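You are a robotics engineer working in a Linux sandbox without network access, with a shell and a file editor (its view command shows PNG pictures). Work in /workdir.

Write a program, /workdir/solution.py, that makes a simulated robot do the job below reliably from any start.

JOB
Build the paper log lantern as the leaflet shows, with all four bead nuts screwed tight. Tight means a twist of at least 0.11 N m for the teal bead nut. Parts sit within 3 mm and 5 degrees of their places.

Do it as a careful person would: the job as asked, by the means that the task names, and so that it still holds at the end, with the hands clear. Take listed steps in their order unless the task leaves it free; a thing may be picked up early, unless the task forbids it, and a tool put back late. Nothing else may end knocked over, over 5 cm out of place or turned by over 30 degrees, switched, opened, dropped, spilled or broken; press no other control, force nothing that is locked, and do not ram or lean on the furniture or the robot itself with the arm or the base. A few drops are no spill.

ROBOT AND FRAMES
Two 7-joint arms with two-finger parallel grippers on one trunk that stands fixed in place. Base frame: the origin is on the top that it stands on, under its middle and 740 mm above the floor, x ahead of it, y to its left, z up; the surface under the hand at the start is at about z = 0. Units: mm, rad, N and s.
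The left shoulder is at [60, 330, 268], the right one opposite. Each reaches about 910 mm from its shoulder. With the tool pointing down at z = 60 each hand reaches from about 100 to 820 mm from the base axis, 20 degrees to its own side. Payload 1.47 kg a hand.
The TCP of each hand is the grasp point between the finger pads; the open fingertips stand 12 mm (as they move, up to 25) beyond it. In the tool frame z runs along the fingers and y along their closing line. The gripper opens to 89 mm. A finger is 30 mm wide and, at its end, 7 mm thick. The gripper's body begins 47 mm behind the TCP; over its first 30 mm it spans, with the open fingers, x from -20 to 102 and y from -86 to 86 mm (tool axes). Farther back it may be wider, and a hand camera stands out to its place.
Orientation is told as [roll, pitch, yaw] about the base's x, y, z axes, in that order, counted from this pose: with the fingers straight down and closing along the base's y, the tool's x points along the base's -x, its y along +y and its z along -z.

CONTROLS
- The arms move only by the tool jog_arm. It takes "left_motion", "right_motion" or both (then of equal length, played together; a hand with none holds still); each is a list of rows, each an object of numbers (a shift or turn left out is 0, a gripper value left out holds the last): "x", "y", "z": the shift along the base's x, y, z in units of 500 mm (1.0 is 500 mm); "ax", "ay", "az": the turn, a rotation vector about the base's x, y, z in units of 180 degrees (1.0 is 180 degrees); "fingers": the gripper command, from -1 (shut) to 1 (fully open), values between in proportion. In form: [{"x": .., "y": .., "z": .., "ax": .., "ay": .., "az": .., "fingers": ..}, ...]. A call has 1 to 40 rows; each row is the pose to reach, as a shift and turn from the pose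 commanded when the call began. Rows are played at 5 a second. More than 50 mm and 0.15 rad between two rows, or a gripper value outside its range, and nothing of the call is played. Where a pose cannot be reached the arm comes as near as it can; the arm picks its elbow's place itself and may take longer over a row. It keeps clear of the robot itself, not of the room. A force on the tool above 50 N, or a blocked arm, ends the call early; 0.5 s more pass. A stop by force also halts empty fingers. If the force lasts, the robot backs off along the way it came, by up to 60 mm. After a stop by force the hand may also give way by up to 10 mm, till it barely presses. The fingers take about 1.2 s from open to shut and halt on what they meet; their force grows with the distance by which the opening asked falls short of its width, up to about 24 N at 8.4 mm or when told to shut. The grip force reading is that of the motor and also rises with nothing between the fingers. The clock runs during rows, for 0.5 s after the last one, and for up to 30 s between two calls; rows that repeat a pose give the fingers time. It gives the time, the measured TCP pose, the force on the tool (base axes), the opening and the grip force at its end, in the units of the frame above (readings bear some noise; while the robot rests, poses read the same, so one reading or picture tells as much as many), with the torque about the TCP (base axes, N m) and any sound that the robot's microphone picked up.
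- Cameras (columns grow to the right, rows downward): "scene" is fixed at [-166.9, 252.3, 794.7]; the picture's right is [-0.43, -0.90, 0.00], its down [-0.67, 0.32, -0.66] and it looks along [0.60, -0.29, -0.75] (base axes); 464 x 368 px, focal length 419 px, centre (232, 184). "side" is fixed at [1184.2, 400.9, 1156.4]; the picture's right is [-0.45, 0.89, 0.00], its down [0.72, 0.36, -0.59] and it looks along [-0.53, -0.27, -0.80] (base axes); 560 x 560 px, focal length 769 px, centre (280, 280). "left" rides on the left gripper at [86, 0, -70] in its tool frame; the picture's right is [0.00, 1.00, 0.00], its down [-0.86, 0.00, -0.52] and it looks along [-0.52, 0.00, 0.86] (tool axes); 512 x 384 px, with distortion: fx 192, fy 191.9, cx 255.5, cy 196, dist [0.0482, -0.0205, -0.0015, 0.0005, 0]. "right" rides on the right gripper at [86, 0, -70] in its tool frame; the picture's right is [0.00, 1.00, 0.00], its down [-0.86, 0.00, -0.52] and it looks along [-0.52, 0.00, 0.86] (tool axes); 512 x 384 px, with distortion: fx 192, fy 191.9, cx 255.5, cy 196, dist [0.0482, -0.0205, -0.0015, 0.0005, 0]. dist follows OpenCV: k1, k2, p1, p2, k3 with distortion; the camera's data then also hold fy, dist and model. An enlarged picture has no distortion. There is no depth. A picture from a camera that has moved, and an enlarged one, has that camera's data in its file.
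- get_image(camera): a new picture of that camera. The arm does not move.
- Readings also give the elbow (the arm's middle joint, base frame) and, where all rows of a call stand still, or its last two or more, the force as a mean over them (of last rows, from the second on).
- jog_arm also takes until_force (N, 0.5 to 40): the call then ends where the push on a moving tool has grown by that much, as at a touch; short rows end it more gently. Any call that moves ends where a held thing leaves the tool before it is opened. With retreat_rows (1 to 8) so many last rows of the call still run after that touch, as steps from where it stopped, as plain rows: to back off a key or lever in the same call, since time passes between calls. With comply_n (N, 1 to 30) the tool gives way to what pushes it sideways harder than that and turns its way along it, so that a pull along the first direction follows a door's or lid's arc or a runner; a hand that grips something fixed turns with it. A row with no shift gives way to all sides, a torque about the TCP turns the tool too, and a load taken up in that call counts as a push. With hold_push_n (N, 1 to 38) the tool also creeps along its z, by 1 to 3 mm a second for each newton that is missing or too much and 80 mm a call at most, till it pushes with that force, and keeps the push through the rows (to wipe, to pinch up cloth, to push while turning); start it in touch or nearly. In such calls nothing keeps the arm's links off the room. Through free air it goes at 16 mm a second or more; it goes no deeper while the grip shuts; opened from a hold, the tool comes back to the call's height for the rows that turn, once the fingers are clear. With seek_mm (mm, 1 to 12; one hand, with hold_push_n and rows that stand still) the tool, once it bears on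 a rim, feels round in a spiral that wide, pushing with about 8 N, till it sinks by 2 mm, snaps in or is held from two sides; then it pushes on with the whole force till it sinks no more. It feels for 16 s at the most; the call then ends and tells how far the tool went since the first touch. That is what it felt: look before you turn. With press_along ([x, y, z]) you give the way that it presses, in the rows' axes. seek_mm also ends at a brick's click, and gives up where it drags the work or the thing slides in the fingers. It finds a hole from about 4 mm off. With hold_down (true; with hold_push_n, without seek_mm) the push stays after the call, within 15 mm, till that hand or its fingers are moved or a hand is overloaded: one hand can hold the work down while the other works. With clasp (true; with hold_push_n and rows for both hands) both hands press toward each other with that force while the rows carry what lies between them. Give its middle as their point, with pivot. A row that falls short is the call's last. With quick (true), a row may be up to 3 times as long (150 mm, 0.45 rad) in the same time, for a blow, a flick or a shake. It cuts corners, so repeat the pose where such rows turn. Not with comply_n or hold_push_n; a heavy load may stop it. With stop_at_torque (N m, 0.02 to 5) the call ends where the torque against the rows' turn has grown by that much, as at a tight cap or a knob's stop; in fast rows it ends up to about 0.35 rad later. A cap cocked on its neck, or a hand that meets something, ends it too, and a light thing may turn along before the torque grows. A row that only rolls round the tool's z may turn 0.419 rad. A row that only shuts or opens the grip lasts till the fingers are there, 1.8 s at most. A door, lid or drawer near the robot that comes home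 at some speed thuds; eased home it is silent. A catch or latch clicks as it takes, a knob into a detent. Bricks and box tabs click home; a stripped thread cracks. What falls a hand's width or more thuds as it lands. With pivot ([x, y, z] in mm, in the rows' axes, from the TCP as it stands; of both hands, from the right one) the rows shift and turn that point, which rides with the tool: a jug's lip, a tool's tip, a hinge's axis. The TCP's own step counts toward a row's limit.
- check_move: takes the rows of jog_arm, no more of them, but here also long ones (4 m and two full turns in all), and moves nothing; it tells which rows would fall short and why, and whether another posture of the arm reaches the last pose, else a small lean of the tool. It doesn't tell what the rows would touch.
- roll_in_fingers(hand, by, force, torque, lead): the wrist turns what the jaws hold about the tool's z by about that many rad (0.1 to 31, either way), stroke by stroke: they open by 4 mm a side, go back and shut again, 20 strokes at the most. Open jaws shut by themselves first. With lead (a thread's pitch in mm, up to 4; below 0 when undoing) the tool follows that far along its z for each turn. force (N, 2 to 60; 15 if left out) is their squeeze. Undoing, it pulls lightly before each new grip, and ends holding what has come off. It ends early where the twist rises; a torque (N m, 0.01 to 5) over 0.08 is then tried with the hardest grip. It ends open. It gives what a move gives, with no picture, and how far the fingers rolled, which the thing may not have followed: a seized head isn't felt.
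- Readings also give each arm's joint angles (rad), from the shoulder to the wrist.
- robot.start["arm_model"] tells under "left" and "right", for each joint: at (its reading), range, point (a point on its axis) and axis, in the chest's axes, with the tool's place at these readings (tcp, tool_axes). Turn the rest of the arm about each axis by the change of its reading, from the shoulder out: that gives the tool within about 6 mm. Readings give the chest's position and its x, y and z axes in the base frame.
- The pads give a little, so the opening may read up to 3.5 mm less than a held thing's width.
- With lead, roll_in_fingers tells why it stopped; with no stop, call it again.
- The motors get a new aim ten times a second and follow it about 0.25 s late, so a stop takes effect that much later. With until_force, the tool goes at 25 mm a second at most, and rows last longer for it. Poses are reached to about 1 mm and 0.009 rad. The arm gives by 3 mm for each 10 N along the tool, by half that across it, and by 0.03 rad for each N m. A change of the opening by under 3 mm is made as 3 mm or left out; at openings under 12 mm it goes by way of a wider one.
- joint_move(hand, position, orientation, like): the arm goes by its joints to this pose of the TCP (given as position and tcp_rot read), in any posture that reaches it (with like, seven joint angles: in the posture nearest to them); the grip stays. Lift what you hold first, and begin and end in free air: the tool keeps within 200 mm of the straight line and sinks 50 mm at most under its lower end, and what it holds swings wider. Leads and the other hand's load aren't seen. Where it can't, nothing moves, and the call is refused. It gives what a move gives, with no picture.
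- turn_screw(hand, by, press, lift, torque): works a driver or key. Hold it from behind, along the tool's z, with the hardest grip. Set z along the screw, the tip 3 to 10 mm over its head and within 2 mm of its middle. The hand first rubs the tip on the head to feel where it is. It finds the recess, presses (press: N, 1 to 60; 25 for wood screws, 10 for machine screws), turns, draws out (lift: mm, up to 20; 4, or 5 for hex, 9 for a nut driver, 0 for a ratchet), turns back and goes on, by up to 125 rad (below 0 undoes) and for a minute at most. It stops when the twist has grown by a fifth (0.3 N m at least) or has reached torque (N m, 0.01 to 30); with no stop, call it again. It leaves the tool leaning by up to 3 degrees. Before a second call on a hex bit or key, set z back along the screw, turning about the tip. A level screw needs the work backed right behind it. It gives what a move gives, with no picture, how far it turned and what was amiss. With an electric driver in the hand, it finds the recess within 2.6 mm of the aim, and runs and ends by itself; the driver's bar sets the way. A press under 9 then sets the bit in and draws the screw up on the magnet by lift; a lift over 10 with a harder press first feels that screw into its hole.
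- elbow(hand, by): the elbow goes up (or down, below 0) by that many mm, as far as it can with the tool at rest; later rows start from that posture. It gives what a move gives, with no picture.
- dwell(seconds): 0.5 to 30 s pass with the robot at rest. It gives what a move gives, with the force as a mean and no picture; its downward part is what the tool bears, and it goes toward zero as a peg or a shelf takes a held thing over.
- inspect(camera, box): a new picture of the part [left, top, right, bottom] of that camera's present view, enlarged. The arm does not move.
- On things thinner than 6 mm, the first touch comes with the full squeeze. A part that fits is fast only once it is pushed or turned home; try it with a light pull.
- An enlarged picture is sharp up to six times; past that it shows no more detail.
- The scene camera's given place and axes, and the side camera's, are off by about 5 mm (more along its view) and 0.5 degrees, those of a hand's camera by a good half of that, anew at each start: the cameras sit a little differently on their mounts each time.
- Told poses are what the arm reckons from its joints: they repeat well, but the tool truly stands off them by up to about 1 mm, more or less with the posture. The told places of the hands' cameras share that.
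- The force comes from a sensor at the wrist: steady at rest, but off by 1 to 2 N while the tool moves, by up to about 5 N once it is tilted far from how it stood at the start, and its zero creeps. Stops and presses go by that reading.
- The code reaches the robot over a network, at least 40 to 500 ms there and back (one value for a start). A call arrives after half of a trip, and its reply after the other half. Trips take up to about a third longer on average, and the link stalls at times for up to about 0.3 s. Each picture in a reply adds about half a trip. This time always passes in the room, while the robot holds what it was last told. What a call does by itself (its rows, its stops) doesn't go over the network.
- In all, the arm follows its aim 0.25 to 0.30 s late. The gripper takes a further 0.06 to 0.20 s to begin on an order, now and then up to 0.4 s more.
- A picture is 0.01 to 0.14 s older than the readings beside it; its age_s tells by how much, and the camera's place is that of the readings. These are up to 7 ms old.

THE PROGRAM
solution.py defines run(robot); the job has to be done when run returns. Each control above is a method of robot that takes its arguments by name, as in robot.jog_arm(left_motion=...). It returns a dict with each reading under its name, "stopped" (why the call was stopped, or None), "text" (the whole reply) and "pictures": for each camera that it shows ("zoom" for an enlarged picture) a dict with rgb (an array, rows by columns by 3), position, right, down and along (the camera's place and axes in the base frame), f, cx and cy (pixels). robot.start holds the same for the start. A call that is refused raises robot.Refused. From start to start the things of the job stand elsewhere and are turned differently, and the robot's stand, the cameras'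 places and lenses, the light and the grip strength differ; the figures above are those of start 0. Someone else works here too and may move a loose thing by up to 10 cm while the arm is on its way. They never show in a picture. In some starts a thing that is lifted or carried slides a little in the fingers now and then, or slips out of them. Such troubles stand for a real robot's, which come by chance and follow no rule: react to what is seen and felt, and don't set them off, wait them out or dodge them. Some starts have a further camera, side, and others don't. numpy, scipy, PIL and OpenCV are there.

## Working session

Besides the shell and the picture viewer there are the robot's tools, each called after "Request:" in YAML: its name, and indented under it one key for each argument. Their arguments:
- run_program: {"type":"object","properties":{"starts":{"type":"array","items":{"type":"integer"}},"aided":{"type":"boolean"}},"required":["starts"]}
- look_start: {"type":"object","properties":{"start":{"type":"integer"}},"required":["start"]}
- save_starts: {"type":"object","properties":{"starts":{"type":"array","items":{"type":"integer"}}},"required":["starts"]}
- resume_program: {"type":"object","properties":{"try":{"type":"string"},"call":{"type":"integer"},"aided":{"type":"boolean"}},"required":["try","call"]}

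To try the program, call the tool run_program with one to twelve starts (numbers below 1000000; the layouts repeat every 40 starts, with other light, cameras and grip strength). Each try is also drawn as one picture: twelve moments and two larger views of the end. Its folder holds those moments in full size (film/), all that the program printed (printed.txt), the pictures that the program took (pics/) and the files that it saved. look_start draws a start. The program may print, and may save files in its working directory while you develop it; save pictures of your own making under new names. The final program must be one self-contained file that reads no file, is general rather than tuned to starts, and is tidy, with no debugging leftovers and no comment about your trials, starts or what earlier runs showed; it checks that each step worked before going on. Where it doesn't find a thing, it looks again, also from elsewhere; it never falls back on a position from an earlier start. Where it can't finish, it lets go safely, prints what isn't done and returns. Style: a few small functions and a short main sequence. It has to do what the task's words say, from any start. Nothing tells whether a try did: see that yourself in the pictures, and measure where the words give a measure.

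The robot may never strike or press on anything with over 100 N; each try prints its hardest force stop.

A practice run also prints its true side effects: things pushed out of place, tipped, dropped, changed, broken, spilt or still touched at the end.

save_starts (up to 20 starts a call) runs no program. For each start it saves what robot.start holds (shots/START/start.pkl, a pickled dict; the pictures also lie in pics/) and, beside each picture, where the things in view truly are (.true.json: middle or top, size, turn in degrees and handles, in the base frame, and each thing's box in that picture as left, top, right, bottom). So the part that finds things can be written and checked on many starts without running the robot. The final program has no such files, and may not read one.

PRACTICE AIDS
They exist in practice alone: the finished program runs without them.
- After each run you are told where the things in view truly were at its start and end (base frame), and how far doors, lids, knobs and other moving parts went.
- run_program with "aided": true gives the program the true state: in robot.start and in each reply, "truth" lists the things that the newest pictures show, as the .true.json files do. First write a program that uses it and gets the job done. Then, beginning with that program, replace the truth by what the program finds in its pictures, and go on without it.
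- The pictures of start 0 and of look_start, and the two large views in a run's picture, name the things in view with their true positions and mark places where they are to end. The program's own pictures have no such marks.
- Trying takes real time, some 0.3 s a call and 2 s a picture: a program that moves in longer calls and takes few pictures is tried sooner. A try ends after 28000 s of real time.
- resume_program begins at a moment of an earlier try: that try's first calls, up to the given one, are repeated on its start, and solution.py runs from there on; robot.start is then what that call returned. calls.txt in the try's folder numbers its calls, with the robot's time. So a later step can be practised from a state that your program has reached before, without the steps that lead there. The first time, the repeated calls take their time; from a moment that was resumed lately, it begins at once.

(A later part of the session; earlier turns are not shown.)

View /workdir/pics/m.png

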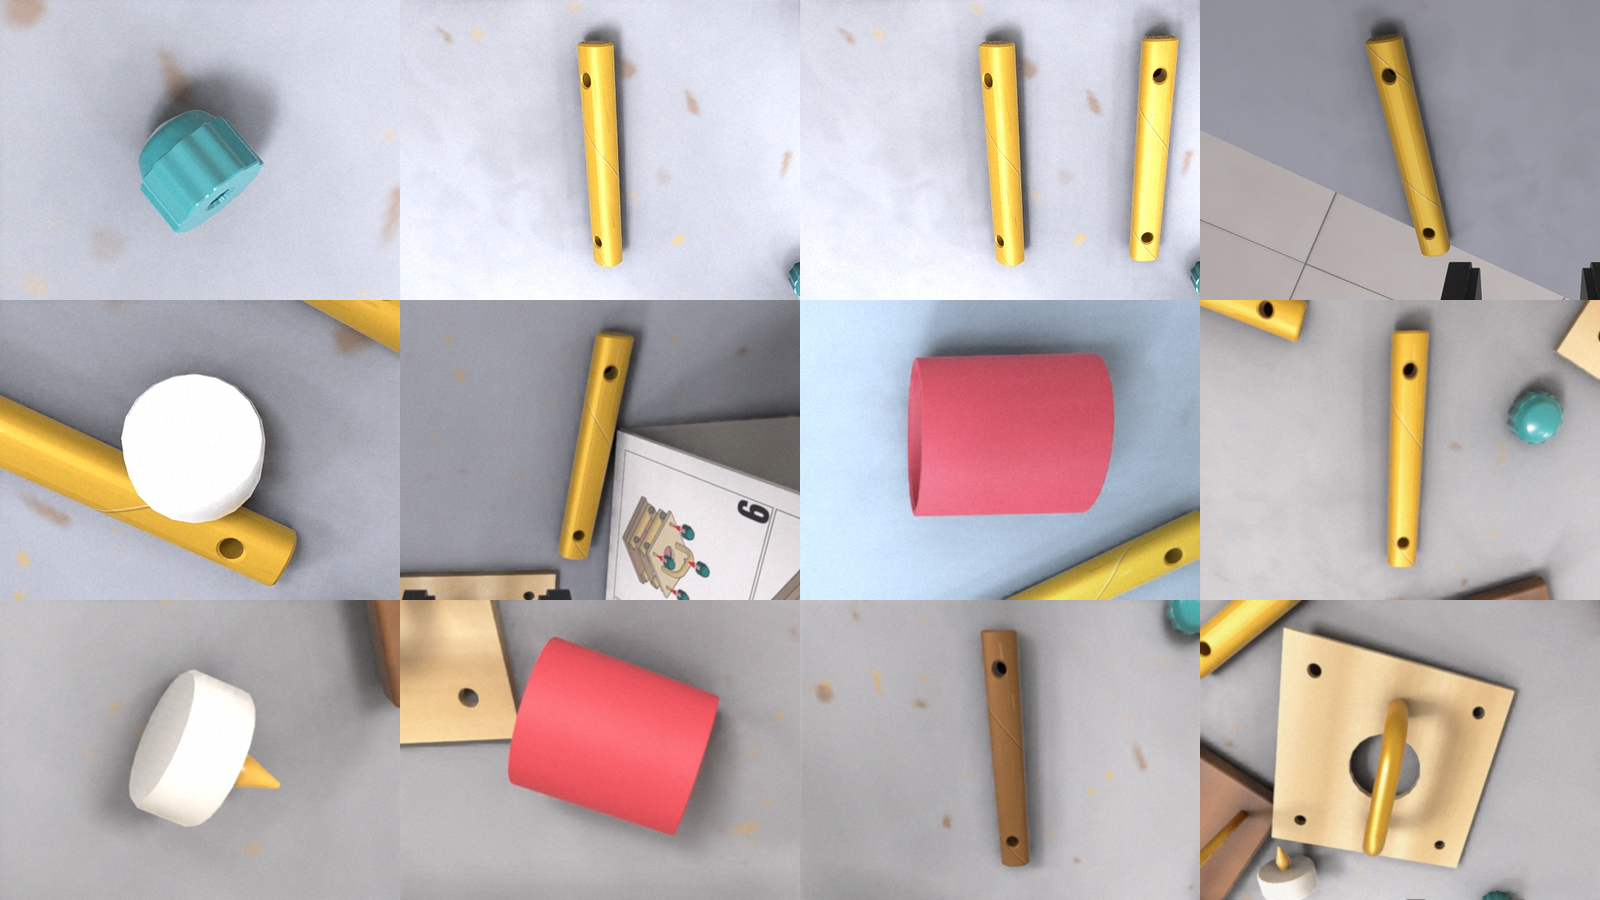

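```bash
cd /workdir; wc -l src/*.py; cat src/10_geom.py src/20_shapes.py src/30_fit.py
```

```text
   52 src/10_geom.py
   70 src/20_shapes.py
  143 src/30_fit.py
  102 src/35_spot.py
   69 src/40_chain.py
   95 src/45_body.py
  112 src/50_arm.py
  170 src/60_plan.py
  224 src/70_look.py
  152 src/80_work.py
  238 src/85_build.py
 1427 total
import cv2
import numpy as np
from scipy.optimize import least_squares
from scipy.spatial.distance import cdist
from scipy.spatial.transform import Rotation

# ---------------------------------------------------------------- poses (4 x 4, mm and rad)

DOWN = np.diag([-1.0, 1.0, -1.0, 1.0])      # the tool with its fingers straight down


def pose(position=(0, 0, 0), turn=(0, 0, 0)):
    T = np.eye(4)
    T[:3, :3], T[:3, 3] = Rotation.from_rotvec(turn).as_matrix(), position
    return T


def flat(x, y, z=0.0, yaw=0.0):
    return pose((x, y, z), (0, 0, yaw))


def shifted(T, x=0.0, y=0.0, z=0.0):
    return pose((x, y, z)) @ T


def apply(T, points):
    return points @ np.swapaxes(T[..., :3, :3], -1, -2) + T[..., None, :3, 3]


def yaw_of(T):
    return np.arctan2(T[1, 0], T[0, 0])


def tilt_of(T):
    return np.arccos(min(1.0, abs(T[2, 2])))


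def difference(A, B):
    """The shift and the turn, in base axes, that lead from pose A to pose B."""
    return B[:3, 3] - A[:3, 3], Rotation.from_matrix(B[:3, :3] @ A[:3, :3].T).as_rotvec()


def apart(A, B):
    return np.linalg.norm(A[:2, 3] - B[:2, 3])


def outside(a, b):
    """The signed distance from a corner, given the signed distances from its two sides."""
    return np.hypot(np.maximum(a, 0), np.maximum(b, 0)) + np.minimum(np.maximum(a, b), 0)


inv = np.linalg.inv


# ---------------------------------------------------------------- shapes, as convex point clouds

def ring(radius, z, x=0.0, y=0.0, n=24):
    a = np.arange(n) * 2 * np.pi / n
    return np.stack([x + radius * np.cos(a), y + radius * np.sin(a), np.full(n, float(z))], 1)


def lathe(profile, x=0.0, y=0.0, n=24):
    return np.vstack([ring(radius, z, x, y, n) for radius, z in profile])


def block(xs, ys, zs):
    return np.array([[x, y, z] for x in xs for y in ys for z in zs], float)


def bar(radius, xs, ys, zs):
    """A bar along x with rounded edges, whose middles run through ys and zs."""
    return (block(xs, ys, zs)[:, None] + ring(radius, 0, n=20)[:, [2, 0, 1]]).reshape(-1, 3)


PITCH = 47.0        # from the middle to a rod or a hole
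PLATE = 14.0        # thickness of the base
ROD_TOP = 95.0
LOG = 16.0          # height of a log
FRAME = 6.0         # thickness of the top frame
CORNERS = [(PITCH, PITCH), (-PITCH, -PITCH), (-PITCH, PITCH), (PITCH, -PITCH)]
LOG_BODY = np.vstack([bar(6.1, (-62.8, 62.8), (-2.8, 2.8), (6.1, 9.9)), bar(4.9, (-64, 64), (-2.8, 2.8), (6.1, 9.9))])
HANDLE = [bar(5.6, (-26, 26), [0], [52])] + [lathe([(5.6, FRAME), (5.6, 42)], x, n=12) for x in (-38, 38)]
RODS = [lathe([(2.6, PLATE), (2.6, ROD_TOP - 1.5), (1.8, ROD_TOP)], x, y, 16) for x, y in CORNERS]

SOLIDS = {
    "base": [np.vstack([block((-66, 66), (-66, 66), (0, PLATE - 1)), block((-65, 65), (-65, 65), [PLATE])])] + RODS,
    "frame": [block((-64, 64), (-64, 64), (0, FRAME))] + HANDLE,
    "shade": [lathe([(27, 0), (27, 59)], n=48)],
    "gold": [LOG_BODY],
    "brown": [LOG_BODY],
    "light": [lathe([(19, 0), (19, 15.7)]), lathe([(2.2, 16), (4.6, 22.7), (0.5, 35)], n=12)],
    "nut": [lathe([(12.6, 0), (12.6, 13), (11.7, 15), (9.9, 18), (6.5, 20.5), (2, 22)])],
}
HOLES = [ring(3.55, LOG - 0.4, x) for x in (-PITCH, PITCH)]
MARKS = {
    "base": [ring(23.6, PLATE + 3)],
    "frame": [ring(3.7, FRAME, x, y) for x, y in CORNERS] + [ring(22, FRAME)],
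    "shade": [ring(23.9, 59, n=48)],
    "gold": HOLES,
    "brown": HOLES,
    "light": [],
    "nut": [],
}


def tip_depth(opening):
    """How far the fingertips stand beyond the TCP."""
    return np.sqrt(55.0 ** 2 - (opening / 2 - 8.5) ** 2) - 30.0


def finger_boxes(opening):
    """Pad, backing, knuckle and link of both fingers, as x, y and z spans in the tool frame."""
    y, tip = opening / 2, tip_depth(opening)
    one = [((-16, 16), (y, y + 7), (tip - 39, tip)),
           ((-8, 8), (y, y + 14), (tip - 45, tip - 8)),
           ((-14, 14), (y + 2, y + 19), (tip - 72, tip - 39)),
           ((-8, 8), (y + 15, y + 36), (tip - 80, tip - 48)),
           ((-8, 8), (y + 25, y + 48), (tip - 100, tip - 58))]
    return one + [(xs, (-ys[1], -ys[0]), zs) for xs, ys, zs in one]


PALM = ((-21, 30), (-52, 52), (-75, -47))


# ---------------------------------------------------------------- pictures and edge fitting

class View:
    """A picture with its camera. mount corrects the told place of the camera, in the camera's own frame."""

    def __init__(self, picture, mount=np.eye(4)):
        self.rgb = picture["rgb"]
        self.focal = np.array([picture["f"], picture.get("fy", picture["f"])])
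        self.centre = np.array([picture["cx"], picture["cy"]])
        self.dist = picture.get("dist")
        self.told = np.eye(4)
        self.told[:3] = np.stack([picture[k] for k in ("right", "down", "along", "position")], 1)
        self.mount = mount
        self.hiding = []        # convex clouds that stand in front of everything
        self.others = []        # convex clouds that hide what is lower than they are

    @property
    def camera(self):
        return self.told @ self.mount

    def project(self, points, camera=None):
        camera = self.camera if camera is None else camera
        local = (points - camera[:3, 3]) @ camera[:3, :3]
        xy = local[..., :2] / np.maximum(local[..., 2:], 1.0)
        if self.dist is not None:
            k1, k2, p1, p2, k3 = self.dist
            x, y, r2 = xy[..., 0], xy[..., 1], np.minimum((xy ** 2).sum(-1), 3.2)
            gain = 1 + r2 * (k1 + r2 * (k2 + r2 * k3))
            xy = np.stack([x * gain + p2 * r2, y * gain + p1 * r2], -1) + \
                2 * xy * np.clip(p1 * y + p2 * x, -0.02, 0.02)[..., None]
        return np.clip(xy * self.focal + self.centre, -9000, 9000)

    def contains(self, uv, border=1):
        return ((uv > border) & (uv < np.array(self.rgb.shape[1::-1]) - 1 - border)).all(-1)

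    def sample(self, image, uv):
        return cv2.remap(image, uv.astype(np.float32), None, cv2.INTER_LINEAR)

    def cover(self, clouds, grow=2):
        """A picture of the greatest height of the clouds that cover each pixel, grown or shrunk by some pixels."""
        heights = np.full(self.rgb.shape[:2], -99, np.float32)
        for cloud in sorted(clouds, key=lambda c: c[:, 2].max()):
            hull = cv2.convexHull(self.project(cloud).round().astype(np.int32))
            cv2.fillConvexPoly(heights, hull, float(cloud[:, 2].max()))
        return (cv2.dilate if grow > 0 else cv2.erode)(heights, np.ones((2 * abs(grow) + 1,) * 2))


def outline(view, cloud, T, count):
    """Points of a convex cloud (own frame) along its outline in the view, with the outward normals there."""
    uv = view.project(apply(T, cloud))
    loop = cv2.convexHull(uv.astype(np.float32), returnPoints=False).ravel()
    loop = np.r_[loop, loop[0]]
    steps = np.diff(uv[loop], axis=0)
    along = np.r_[0, np.cumsum(np.linalg.norm(np.diff(cloud[loop], axis=0), axis=1))]
    at = (np.arange(count) + 0.5) * along[-1] / count
    points = np.stack([np.interp(at, along, cloud[loop, k]) for k in range(3)], 1)
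    normals = steps[np.searchsorted(along, at) - 1][:, ::-1] * (1, -1)
    return points, normals / (np.linalg.norm(normals, axis=1, keepdims=True) + 1e-9)


def edge_profiles(view, pieces, T, reach):
    """For the visible outline points: the strength of a colour edge at each distance (mm) across the outline."""
    points, normals = map(np.vstack, zip(*[outline(view, piece, T, 48) for piece in pieces]))
    world = apply(T, points[None])[0]
    uv = view.project(world)
    seen = view.contains(uv, 4)
    u, v = np.where(seen[:, None], uv, 0).round().astype(int).T
    seen &= view.cover(view.hiding, 3)[v, u] < -90
    for clouds, grow in ((view.others, 2), ([apply(T, piece) for piece in pieces], -3)):
        seen &= view.cover(clouds, grow)[v, u] < world[:, 2] + 3
    points, normals, world, uv = points[seen], normals[seen], world[seen], uv[seen]
    scale = view.focal[0] / ((world - view.camera[:3, 3]) @ view.camera[:3, 2])
    offsets = np.arange(-reach - 0.4, reach + 0.5, 0.2)
    if not len(points):
        return points, normals, uv, scale, np.zeros((0, len(offsets) - 4))
    colour = 1.6 * np.log(cv2.GaussianBlur(view.rgb.astype(np.float32), (0, 0), 0.8) + 120)
    colour = 2.5 * colour - 1.5 * colour.mean(2, keepdims=True)
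    strip = view.sample(colour, uv[:, None] + (scale[:, None] * offsets)[..., None] * normals[:, None])
    strength = np.linalg.norm(strip[:, 4:] + strip[:, 3:-1] - strip[:, 1:-3] - strip[:, :-4], axis=2)
    return points, normals, uv, scale, strength * np.maximum(1, 5 / scale)[:, None]


def search_edges(view, pieces, T, reach, turn):
    """The level shift and turn of the pose that puts most of the outline on edges."""
    points, normals, uv, scale, strength = edge_profiles(view, pieces, T, 2 * reach)
    if len(points) < 10:
        return T
    strength = cv2.blur(strength / (strength + 0.3), (3, 1))
    units = [shifted(T, x=1), shifted(T, y=1), T @ flat(0, 0, 0, 0.01)]
    slopes = np.stack([((view.project(apply(U, points)) - uv) * normals).sum(1) / scale for U in units])
    line = np.linspace(-reach, reach, int(3 * reach) | 1)
    grid = block(line, line, np.linspace(-turn, turn, int(turn * 200) | 1) * 100 * (turn > 0))
    index = np.clip(((grid @ slopes + 2 * reach) / 0.2).round().astype(int), 0, strength.shape[1] - 1)
    x, y, yaw = grid[strength[np.arange(len(points)), index].sum(1).argmax()]
    return shifted(T, x, y) @ flat(0, 0, 0, yaw / 100)


def match_edges(view, pieces, T, reach):
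    """The clearest edge near each outline point, and the share of points that have one."""
    points, normals, uv, scale, strength = edge_profiles(view, pieces, T, reach)
    offsets = np.arange(strength.shape[1]) * 0.2 - reach
    peaks = (strength[:, 1:-1] >= strength[:, :-2]) & (strength[:, 1:-1] >= strength[:, 2:])
    best = (peaks * (strength * np.exp(-0.5 * (offsets / reach) ** 2))[:, 1:-1]).argmax(1) + 1
    before, peak, after = (strength[np.arange(len(best)), best + k] for k in (-1, 0, 1))
    good = (peak > 0.12) & (peak >= before) & (peak >= after)
    found = offsets[best] + 0.1 * (after - before) / (2 * peak - before - after + 1e-6)
    uv = uv + (found * scale)[:, None] * normals
    return points[good], normals[good] / scale[good, None], uv[good], len(points)


def fit(views, pieces, starts, spread, mount_spread=(), windows=(2.5, 1.5, 1.2)):
    """Fit the pose of a shape to the edges in the views, and the camera's mount too if it has a spread.
    starts tells where each view shows the shape; spread, how far it may be from there along and about its axes.
    Gives the pose and the share of the outline that lies on edges."""
    spread, first, first_mount = np.r_[spread, mount_spread], starts[0], views[0].mount
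    x = np.zeros(len(spread))

    def unpack(x):
        step = np.r_[x * spread, np.zeros(6)]
        return first @ pose(step[:3], step[3:6]), first_mount @ pose(step[6:9], step[9:12])

    def misses(x):
        T, mount = unpack(x)
        return np.concatenate([((view.project(apply(T, points), view.told @ mount) - uv) * normals).sum(1)
                               for view, (points, normals, uv, _) in zip(views, matches)])

    for window in windows:
        matches = [match_edges(view, pieces, start, window) for view, start in zip(views, starts)]
        for _ in range(3):
            weights = 1 / np.hypot(window / 5, misses(x)) / 2
            x = least_squares(lambda x: np.r_[misses(x) * weights, x], x, method="lm", max_nfev=60).x
        T, mount = unpack(x)
        starts = [T] * len(views)
        for view in views:
            view.mount = mount
    return T, (np.abs(misses(x)) < 0.5).sum() / max(20, sum(match[3] for match in matches))


LYING = (5, 5, 0.01, 1e-4, 1e-4, 0.1)       # spread of a part that lies flat on something
ROUND = (5, 5, 0.01, 1e-4, 1e-4, 1e-4)
MOUNT = (3, 3, 3, 0.008, 0.008, 0.008)
```

```bash
cd /workdir; cat src/35_spot.py src/40_chain.py src/45_body.py src/50_arm.py
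```

```text
# ---------------------------------------------------------------- spotting things by colour and size

COLOURS = {     # log of red over green, of green over blue, and of the brightness, all against the table
    "table": (0, 0, -0.1), "black": (0, 0, -1.6), "light": (0.02, 0.05, 0.4), "base": (0.26, 0.22, -0.2),
    "brown": (0.3, 0.38, -0.2), "frame": (0.15, 0.28, 0.2), "gold": (0.21, 0.8, 0.15), "shade": (0.7, -0.07, -0.5),
    "inside": (0.5, 0, -1.4), "nut": (-0.55, -0.01, -0.1)}
FOOTPRINTS = {  # two heights at which to look, half length, half width, rounding, number of turns to try
    "base": ((3, 12), 66, 66, 0, 12), "frame": ((1, 5), 64, 64, 0, 24), "shade": ((3, 57), 27, 27, 27, 1),
    "gold": ((6, 10), 64, 9, 0, 24), "brown": ((6, 10), 64, 9, 0, 24), "light": ((15, 16), 19, 19, 19, 1),
    "nut": ((3, 14), 13, 13, 13, 1), "lantern": ((0, 14), 66, 66, 0, 12)}
ALIKE = {"base": ("base", "brown"), "brown": ("base", "brown"), "frame": ("frame", "gold"),
         "shade": ("shade", "inside"), "light": ("light", "frame"), "lantern": tuple(COLOURS)[1:]}
LEAN = 0.477    # of the leaflet
PANELS = {42: (-153, -30, 125), 122: (-153, -51, 51, 153), 210: (-153, -51, 51, 153)}    # its pictures, row by row


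class Chart:
    """A square of the table, on which views are laid out as if seen from above."""

    def __init__(self, middle, half, step):
        self.step, line = step, np.arange(-half, half + 1, step)
        self.xy = np.stack(np.meshgrid(middle[0] + line, middle[1] + line), -1)

    def holds(self, points):
        return ((points[:, :2] > self.xy[0, 0] + 15) & (points[:, :2] < self.xy[-1, -1] - 15)).all()

    def colours(self, view, z):
        """The colour of each cell against the table's, and whether the view shows the cell."""
        points = np.dstack([self.xy, np.full(self.xy.shape[:2], z)])
        uv = view.project(points)
        seen = view.contains(uv) & (view.sample(view.cover(view.hiding), uv) <= -99)
        seen &= (points - view.camera[:3, 3]) @ view.camera[:3, 2] > 20
        logs = np.log(view.sample(view.rgb, uv).astype(np.float32) + 8)
        colour = np.dstack([logs[..., 0] - logs[..., 1], logs[..., 1] - logs[..., 2], logs.max(2)])
        plain = seen & (np.abs(colour[..., :2]).max(2) < 0.14) & (colour[..., 2] > 4.1)
        if plain.sum() < 50:
            return colour, seen & False
        colour -= np.median(colour[plain], 0)
        weight, size = (plain & (np.abs(colour[..., 2]) < 0.3)).astype(np.float32), (int(130 / self.step),) * 2
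        colour[..., 2] -= cv2.blur(colour[..., 2] * weight, size) / (cv2.blur(weight, size) + 0.05)
        return colour, seen

    def matches(self, view, z, names):
        """The cells whose nearest colour is one of the named, and the cells that the view shows."""
        colour, seen = self.colours(view, z)
        misses = (colour[:, :, None] - np.float32(list(COLOURS.values()))) ** 2 @ np.float32((1, 1, 0.2))
        return seen & np.isin(misses.argmin(2), [list(COLOURS).index(name) for name in names]), seen

    def stencil(self, half, yaw):
        """The coordinates, in a frame turned by yaw, of the cells round a cell."""
        line = np.arange(-(half // self.step), half // self.step + 1) * self.step
        x, y = np.meshgrid(line, line)
        return x * np.cos(yaw) + y * np.sin(yaw), y * np.cos(yaw) - x * np.sin(yaw)


def average(image, mask):
    return cv2.filter2D(image.astype(np.float32), -1, mask / np.float32(mask.sum()), borderType=cv2.BORDER_CONSTANT)


def spot(view, kind, chart, least=0.6, heights=None):
    """The places, with their scores, where a view shows the colour and size of a kind of part."""
    own_heights, length, width, rounding, turns = FOOTPRINTS[kind]
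    (low, seen), (high, seen_high) = (chart.matches(view, z, ALIKE.get(kind, [kind])) for z in heights or own_heights)
    mine, hidden = low & high, ~(seen & seen_high)
    handle = chart.matches(view, 53, ["gold"])[0] if kind == "frame" else None
    yaws, scores = np.arange(turns) * np.pi / 24, []
    for yaw in yaws:
        x, y = chart.stencil(np.hypot(length, width) + 20, yaw)
        out = outside(np.abs(x) - length + rounding, np.abs(y) - width + rounding) - rounding
        score = average(mine, out < -1.5) - average(mine + 0.4 * hidden, (out > 3) & (out < 13))
        if kind == "frame":
            score += 0.1 * average(handle, (np.abs(x) < 32) & (np.abs(y) < 6))
        scores.append(cv2.GaussianBlur(score, (0, 0), 2 / chart.step))
    scores = np.array(scores)
    best, found = scores.max(0), []
    while best.max() > least and len(found) < 8:
        cell = np.unravel_index(best.argmax(), best.shape)
        found.append((flat(*chart.xy[cell], 0, yaws[scores[:, cell[0], cell[1]].argmax()]), best[cell]))
        local = np.abs((chart.xy - chart.xy[cell]) @ found[-1][0][:2, :2])
        best[(local[..., 0] < length + width) & (local[..., 1] < 2 * width + 6)] = 0
    return found


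def spot_leaflet(views, chart):
    """The pose of the middle of the leaflet's lower edge (y to the back) that best fits its rows of pictures."""
    yaws = np.arange(72) * np.pi / 36
    scores = np.zeros((len(yaws),) + chart.xy.shape[:2])
    for row, columns in PANELS.items():
        ink, paper = 0, 0
        for view in views:
            colour, seen = chart.colours(view, row * np.cos(LEAN))
            warmth = colour[..., 0] + colour[..., 1]
            ink = ink + seen * np.clip((warmth - 0.08) / 0.08, -1, 1)
            paper = paper - 1.0 * (seen & (warmth > 0.08))
        for k, yaw in enumerate(yaws):
            x, y = chart.stencil(250, yaw)
            off, on_row = np.abs(x[..., None] - columns).min(2), np.abs(y - row * np.sin(LEAN)) < 7
            scores[k] += average(ink, on_row & (off < 22)) + 2 * average(paper, on_row & (off > 38) & (np.abs(x) < 225))
    k, row, column = np.unravel_index(scores.argmax(), scores.shape)
    return flat(*chart.xy[row, column], 0, yaws[k]), scores.max()


# ---------------------------------------------------------------- the arm's kinematics

class Chain:
    """Forward and inverse kinematics of one arm, for many postures at a time."""

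    def __init__(self, model, chest):
        self.limits = np.array(model["range"])
        self.points, self.axes = np.array(model["point"]) + chest, np.array(model["axis"])
        self.axes /= np.linalg.norm(self.axes, axis=1, keepdims=True)
        tool = np.eye(4)
        tool[:3] = np.c_[Rotation.from_matrix(np.transpose(model["tool_axes"])).as_matrix(), model["tcp"] + chest]
        upright = self.links(-np.array([model["at"]]))[0]
        self.points = apply(upright, self.points[:, None])[:, 0]
        self.axes = np.einsum("jab,jb->ja", upright[:, :3, :3], self.axes)
        self.home = upright[6] @ tool
        self.shoulder = self.points[0]
        self.signs = np.sign(self.axes.sum(1))

    def links(self, q):
        """How each link is displaced from the upright arm: N x 7 poses."""
        turns = Rotation.from_rotvec((q[..., None] * self.axes).reshape(-1, 3)).as_matrix().reshape(-1, 7, 3, 3)
        T = np.tile(np.eye(4), (len(q), 7, 1, 1))
        T[..., :3, :3], T[..., :3, 3] = turns, self.points - (turns @ self.points[..., None])[..., 0]
        for j in range(1, 7):
            T[:, j] = T[:, j - 1] @ T[:, j]
        return T

    def tool(self, q):
        return self.links(q)[:, 6] @ self.home

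    def solve(self, goals, q, rounds=25):
        """The postures nearest to q that reach the goals, and which of them do."""
        for _ in range(rounds):
            links = self.links(q)
            tool = links[:, 6] @ self.home
            turn = Rotation.from_matrix(goals[:, :3, :3] @ tool[:, :3, :3].transpose(0, 2, 1)).as_rotvec()
            error = np.c_[(goals[:, :3, 3] - tool[:, :3, 3]) / 300, turn]
            axes = np.einsum("njab,jb->nja", links[..., :3, :3], self.axes)
            arms = (tool[:, None, :3, 3] - apply(links, self.points[:, None])[:, :, 0]) / 300
            J = np.concatenate([np.cross(axes, arms), axes], 2)
            step = (J @ np.linalg.solve(J.transpose(0, 2, 1) @ J + 2e-3 * np.eye(6), error[..., None]))[..., 0]
            q = q + step / np.maximum(1, np.abs(step).max(1, keepdims=True) / 0.4)
        return q, np.linalg.norm(error, axis=1) < 2e-3

    def postures(self, goals, swing):
        """Elbow-up postures for the goals, with the elbow swung sideways by swing, and which of them exist."""
        wrist = goals[:, :3, 3] - 247 * goals[:, :3, 2] - self.shoulder
        heading, reach = np.arctan2(wrist[:, 1], wrist[:, 0]), np.hypot(wrist[:, 0], wrist[:, 1]) - 76
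        span = np.clip(np.hypot(reach, wrist[:, 2]), 140, 635)
        upper = np.arctan2(reach, wrist[:, 2]) - np.arccos((span ** 2 - 34600) / (595 * span)) - 0.18
        bend = 3.54 - np.arccos((211900 - span ** 2) / 209100)
        lean = np.arctan2(goals[:, 0, 2] * np.cos(heading) + goals[:, 1, 2] * np.sin(heading), -goals[:, 2, 2])
        spin = np.arctan2(goals[:, 1, 0], goals[:, 0, 0]) - heading
        q = np.stack([heading + swing, upper, -swing + 0 * upper, bend, 0 * upper,
                      np.pi - upper - bend - lean, -spin], 1) * self.signs
        q, found = self.solve(goals, q)
        q[:, ::2] = (q[:, ::2] + np.pi) % (2 * np.pi) - np.pi
        return q, found & (self.room(q) > 0.08)

    def raised(self, first, last, reach):
        """The posture with these first and last joints that holds the tool high and upright, reach from the shoulder."""
        q = self.postures((flat(self.shoulder[0] + reach, self.shoulder[1], 420) @ DOWN)[None], 0.0)[0][0]
        return np.r_[first, q[1:6], last]

    def room(self, q):
        """How far the joints are from their ends, the stretched elbow counting as one."""
        return np.minimum(np.minimum(q - self.limits[:, 0], self.limits[:, 1] - q).min(1), q[:, 3] - 0.6)


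# ---------------------------------------------------------------- keeping clear: the robot as balls, things as boxes

ARM_BALLS = np.array([      # link, middle (upright right arm, from its shoulder) and radius
    (0, 0, -10, 0, 54), (1, 0, 35, 0, 52), (1, 0, 70, 0, 52), (1, 0, 85, 60, 42), (1, 0, 60, 120, 47),
    (1, 0, 10, 160, 52), (1, 0, 0, 200, 48), (2, 10, 0, 240, 50), (2, 52, 20, 293, 50), (3, 52, -50, 293, 50),
    (3, 20, -65, 340, 44), (3, -25, -20, 385, 48), (3, -25, 0, 420, 46), (4, -25, 0, 470, 46),
    (4, -25, -35, 515, 36), (4, -25, -70, 560, 30), (4, -25, -85, 600, 28), (4, -25, -62, 635, 44),
    (5, -25, 10, 635, 46), (5, -60, 10, 650, 46), (5, -101, 0, 650, 44), (5, -101, 0, 690, 44)], float)
HAND_BALLS = np.array(      # middle (tool frame) and radius
    [(5, y, z, 29) for y in (-28, 0, 28) for z in (-72, -105)] +
    [(0, -15, -140, 42), (0, 15, -140, 42), (0, 0, -170, 42), (-42, 0, -90, 20), (-42, 0, -112, 20),
     (94, 0, -84, 26), (68, 0, -103, 18), (44, 0, -118, 18)], float)


def fill(spans, radius):
    """Balls that fill a box."""
    lines = [np.linspace(low + radius, high - radius, max(1, round((high - low) / radius / 1.8)))
             for low, high in spans]
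    middles = block(*lines)
    return np.c_[middles, np.full(len(middles), radius * 1.1)]


def hand_balls(opening):
    fingers = [fill(spans, min(high - low for low, high in spans) / 2) for spans in finger_boxes(opening)]
    return np.vstack(fingers + [HAND_BALLS])


def carried(T, balls):
    middles = apply(T, balls[:, :3])
    return np.concatenate([middles, np.broadcast_to(balls[:, 3:], middles.shape[:-1] + (1,))], -1)


def arm_balls(chain, q):
    upright = ARM_BALLS[:, 1:4] * (1, -np.sign(chain.shoulder[1]), 1) + chain.shoulder
    middles = apply(chain.links(q)[:, ARM_BALLS[:, 0].astype(int)], upright[:, None])[:, :, 0]
    return np.concatenate([middles, np.broadcast_to(ARM_BALLS[:, 4:], middles.shape[:-1] + (1,))], -1)


def post(start, end, radius):
    """A row of balls."""
    middles = np.linspace(start, end, int(np.linalg.norm(np.subtract(end, start)) / radius) + 2)
    return np.c_[middles, np.full(len(middles), radius)]


def box(T, spans, rounding=0.0):
    """An obstacle: the inverse pose of its middle, its half sizes, the radius of its upright edges, its top."""
    return inv(T @ pose(np.mean(spans, 1))), np.ptp(spans, axis=1) / 2, rounding, apply(T, block(*spans))[:, 2].max()


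def drum(T, radius, low, high):
    return box(T, ((-radius, radius), (-radius, radius), (low, high)), radius)


def bulk(kind, T):
    """The obstacles that a part makes."""
    if kind == "base":
        return [box(T, ((-66, 66), (-66, 66), (0, PLATE)))] + [drum(T @ flat(*xy), 3, 0, ROD_TOP) for xy in CORNERS]
    if kind == "frame":
        return [box(T, ((-64, 64), (-64, 64), (0, FRAME))), box(T, ((-44, 44), (-6, 6), (0, 58)), 6)]
    if kind in ("gold", "brown"):
        return [box(T, ((-64, 64), (-9, 9), (0, LOG)))]
    return [drum(T, piece[:, 0].max(), 0, piece[:, 2].max()) for piece in SOLIDS[kind]]


def room_bulk(leaflet, wall):
    """The leaflet, the table, the walls and what stands in the back corners."""
    return [box(leaflet @ pose(turn=(-LEAN, 0, 0)), ((-230, 230), (-12, 60), (0, 322))),
            box(leaflet, ((-230, 230), (120, 220), (0, 288))),
            box(leaflet, ((-2000, 2000), (-2000, 2000), (-200, -10))),
            box(leaflet, ((-2000, 2000), (wall, 2000), (0, 2000))),
            box(leaflet, ((-2000, -780), (-2000, 2000), (0, 2000))),
            box(leaflet, ((-650, -440), (60, 220), (0, 200))), box(leaflet, ((460, 650), (70, 220), (0, 100)))]


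MAST = [drum(flat(-5, 0), 50, 0, 90), box(flat(0, 0), ((-107, 72), (-27, 27), (88, 108)), 25),
        drum(pose((-8, 0, 100), (0, -0.25, 0)), 20, 0, 900)]
MAST_BALLS = np.vstack([post((-5, 0, 20), (-5, 0, 60), 52), post((-80, 0, 98), (50, 0, 98), 28),
                        post((-8, 0, 100), (-160, 0, 700), 22)])


def clearance(balls, boxes):
    """The least gap, up to 50 mm, between a set of balls and the boxes, for each set."""
    least, bottoms = np.full(balls.shape[:-1], 50.0), balls[..., 2] - balls[..., 3]
    for into, half, rounding, top in boxes:
        low = bottoms < top + 25
        x, y, z = (np.abs(apply(into, balls[low][:, :3])) - half + (rounding, rounding, 0)).T
        least[low] = np.minimum(least[low], outside(outside(x, y) - rounding, z) - balls[low][:, 3])
    return least.min(-1)


def ball_clearance(balls, others):
    """The least gap between a set of balls and the others, for each set."""
    return np.array([(cdist(each[:, :3], others[:, :3]) - each[:, 3:] - others[:, 3]).min() for each in balls])


# ---------------------------------------------------------------- driving an arm

UNKNOWN = np.eye(4)


class Trouble(Exception):
    """A step went otherwise than planned."""


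class Arm:
    def __init__(self, robot, name, readings):
        self.robot, self.name, self.readings = robot, name, readings
        self.chain = Chain(readings["arm_model"][name], np.array(readings["chest position"]))
        self.column = post(self.chain.shoulder * (1, 1, 0) + (0, 0, 15), self.chain.shoulder, 58)
        self.lens = View(readings["pictures"][name])
        self.camera_in_tool = inv(self.tool) @ self.lens.told
        self.mount = UNKNOWN        # correction to the told place of the camera
        self.aim = self.tool        # the pose last commanded
        self.held = None            # the part in the fingers, in the tool's frame
        self.resting = self.q       # the posture in which the arm waits

    def reading(self, key):
        return np.array(self.readings[self.name + "_" + key])

    @property
    def tool(self):
        turn = Rotation.from_euler("xyz", self.reading("tcp_rot")).as_rotvec()
        return pose(self.reading("position"), turn) @ DOWN

    @property
    def q(self):
        return self.reading("joint angles")

    @property
    def spin(self):
        """The last joint's angle, counted about the tool's z."""
        return self.q[6] * self.chain.signs[6]

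    @property
    def opening(self):
        return float(self.reading("grip_width"))

    def balls(self, q):
        return np.vstack([self.column, arm_balls(self.chain, q[None])[0],
                          carried(self.chain.tool(q[None])[0], hand_balls(self.opening))])

    def is_at(self, goal, distance, angle):
        shift, turn = difference(self.tool, goal)
        return np.linalg.norm(shift) < distance and np.linalg.norm(turn) < angle

    def call(self, control, goal, **arguments):
        """Run a control that is to end at the goal. Tells whether it did."""
        try:
            reply = getattr(self.robot, control)(**arguments)
        except self.robot.Refused as refusal:
            raise Trouble(f"{control} was refused: {refusal}")
        self.readings.update(reply)
        TRACE(self, control, arguments, reply)
        there = not reply["stopped"] and self.is_at(goal, 4, 0.04)
        self.aim = goal if there else self.tool
        return there

    def play(self, shift, turn, count, rest=0, fingers=None, **options):
        """Make a shift and a turn in so many rows, and stay for some more."""
        whole, count = np.r_[shift / 500, turn / np.pi], min(int(count) + 1, 40 - rest)
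        rows = [dict(zip(("x", "y", "z", "ax", "ay", "az"), (whole * min(k / count, 1)).tolist()))
                for k in range(1, count + rest + 1)]
        if fingers is not None:
            rows[0]["fingers"] = float(np.clip(fingers / 44.35 - 1, -1, 1))
        goal = pose(self.aim[:3, 3] + shift, turn)
        goal[:3, :3] = goal[:3, :3] @ self.aim[:3, :3]
        return self.call("jog_arm", goal, **{self.name + "_motion": rows}, **options)

    def jog(self, goal, step=25.0, **options):
        """Go straight to a pose, step mm a row."""
        shift, turn = difference(self.aim, goal)
        return self.play(shift, turn, max(np.linalg.norm(shift) / step, np.linalg.norm(turn) / 0.13), **options)

    def roll(self, angle, step=0.4, **options):
        """Turn about the tool's z, step rad a row."""
        return self.play(np.zeros(3), self.aim[:3, 2] * angle, abs(angle) / step, **options)

    def move(self, goal, step=25.0, **options):
        if not self.jog(goal, step, **options):
            raise Trouble(f"the hand did not get to its place ({self.readings['stopped']})")

    def fingers(self, opening):
        self.jog(self.aim, rest=1, fingers=opening)

    def swing_to(self, q):
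        """Go by the joints to a posture."""
        goal = self.chain.tool(q[None])[0]
        angles = Rotation.from_matrix((goal @ DOWN)[:3, :3]).as_euler("xyz")
        if not self.call("joint_move", goal, hand=self.name, position=goal[:3, 3].tolist(),
                         orientation=angles.tolist(), like=q.tolist()):
            raise Trouble(f"the arm did not get to its place ({self.readings['stopped']})")

    def in_own_view(self):
        """The parts of the hand that its camera sees."""
        return [apply(self.tool, block(*spans)) for spans in finger_boxes(self.opening) + [PALM]]

    def look(self, points):
        """A picture from the hand's camera, enlarged round the points."""
        uv = self.lens.project(points, self.tool @ self.camera_in_tool)
        low, high = np.clip(uv.min(0) - 14, 0, (420, 310)), np.minimum(uv.max(0) + 14, (511, 383))
        box = np.r_[low, np.maximum(high, low + 30)].round().tolist()
        self.readings.update(self.robot.inspect(camera=self.name, box=box))
        view = View(self.readings["pictures"]["zoom"], self.mount)
        view.hiding = self.in_own_view()
        return view
```

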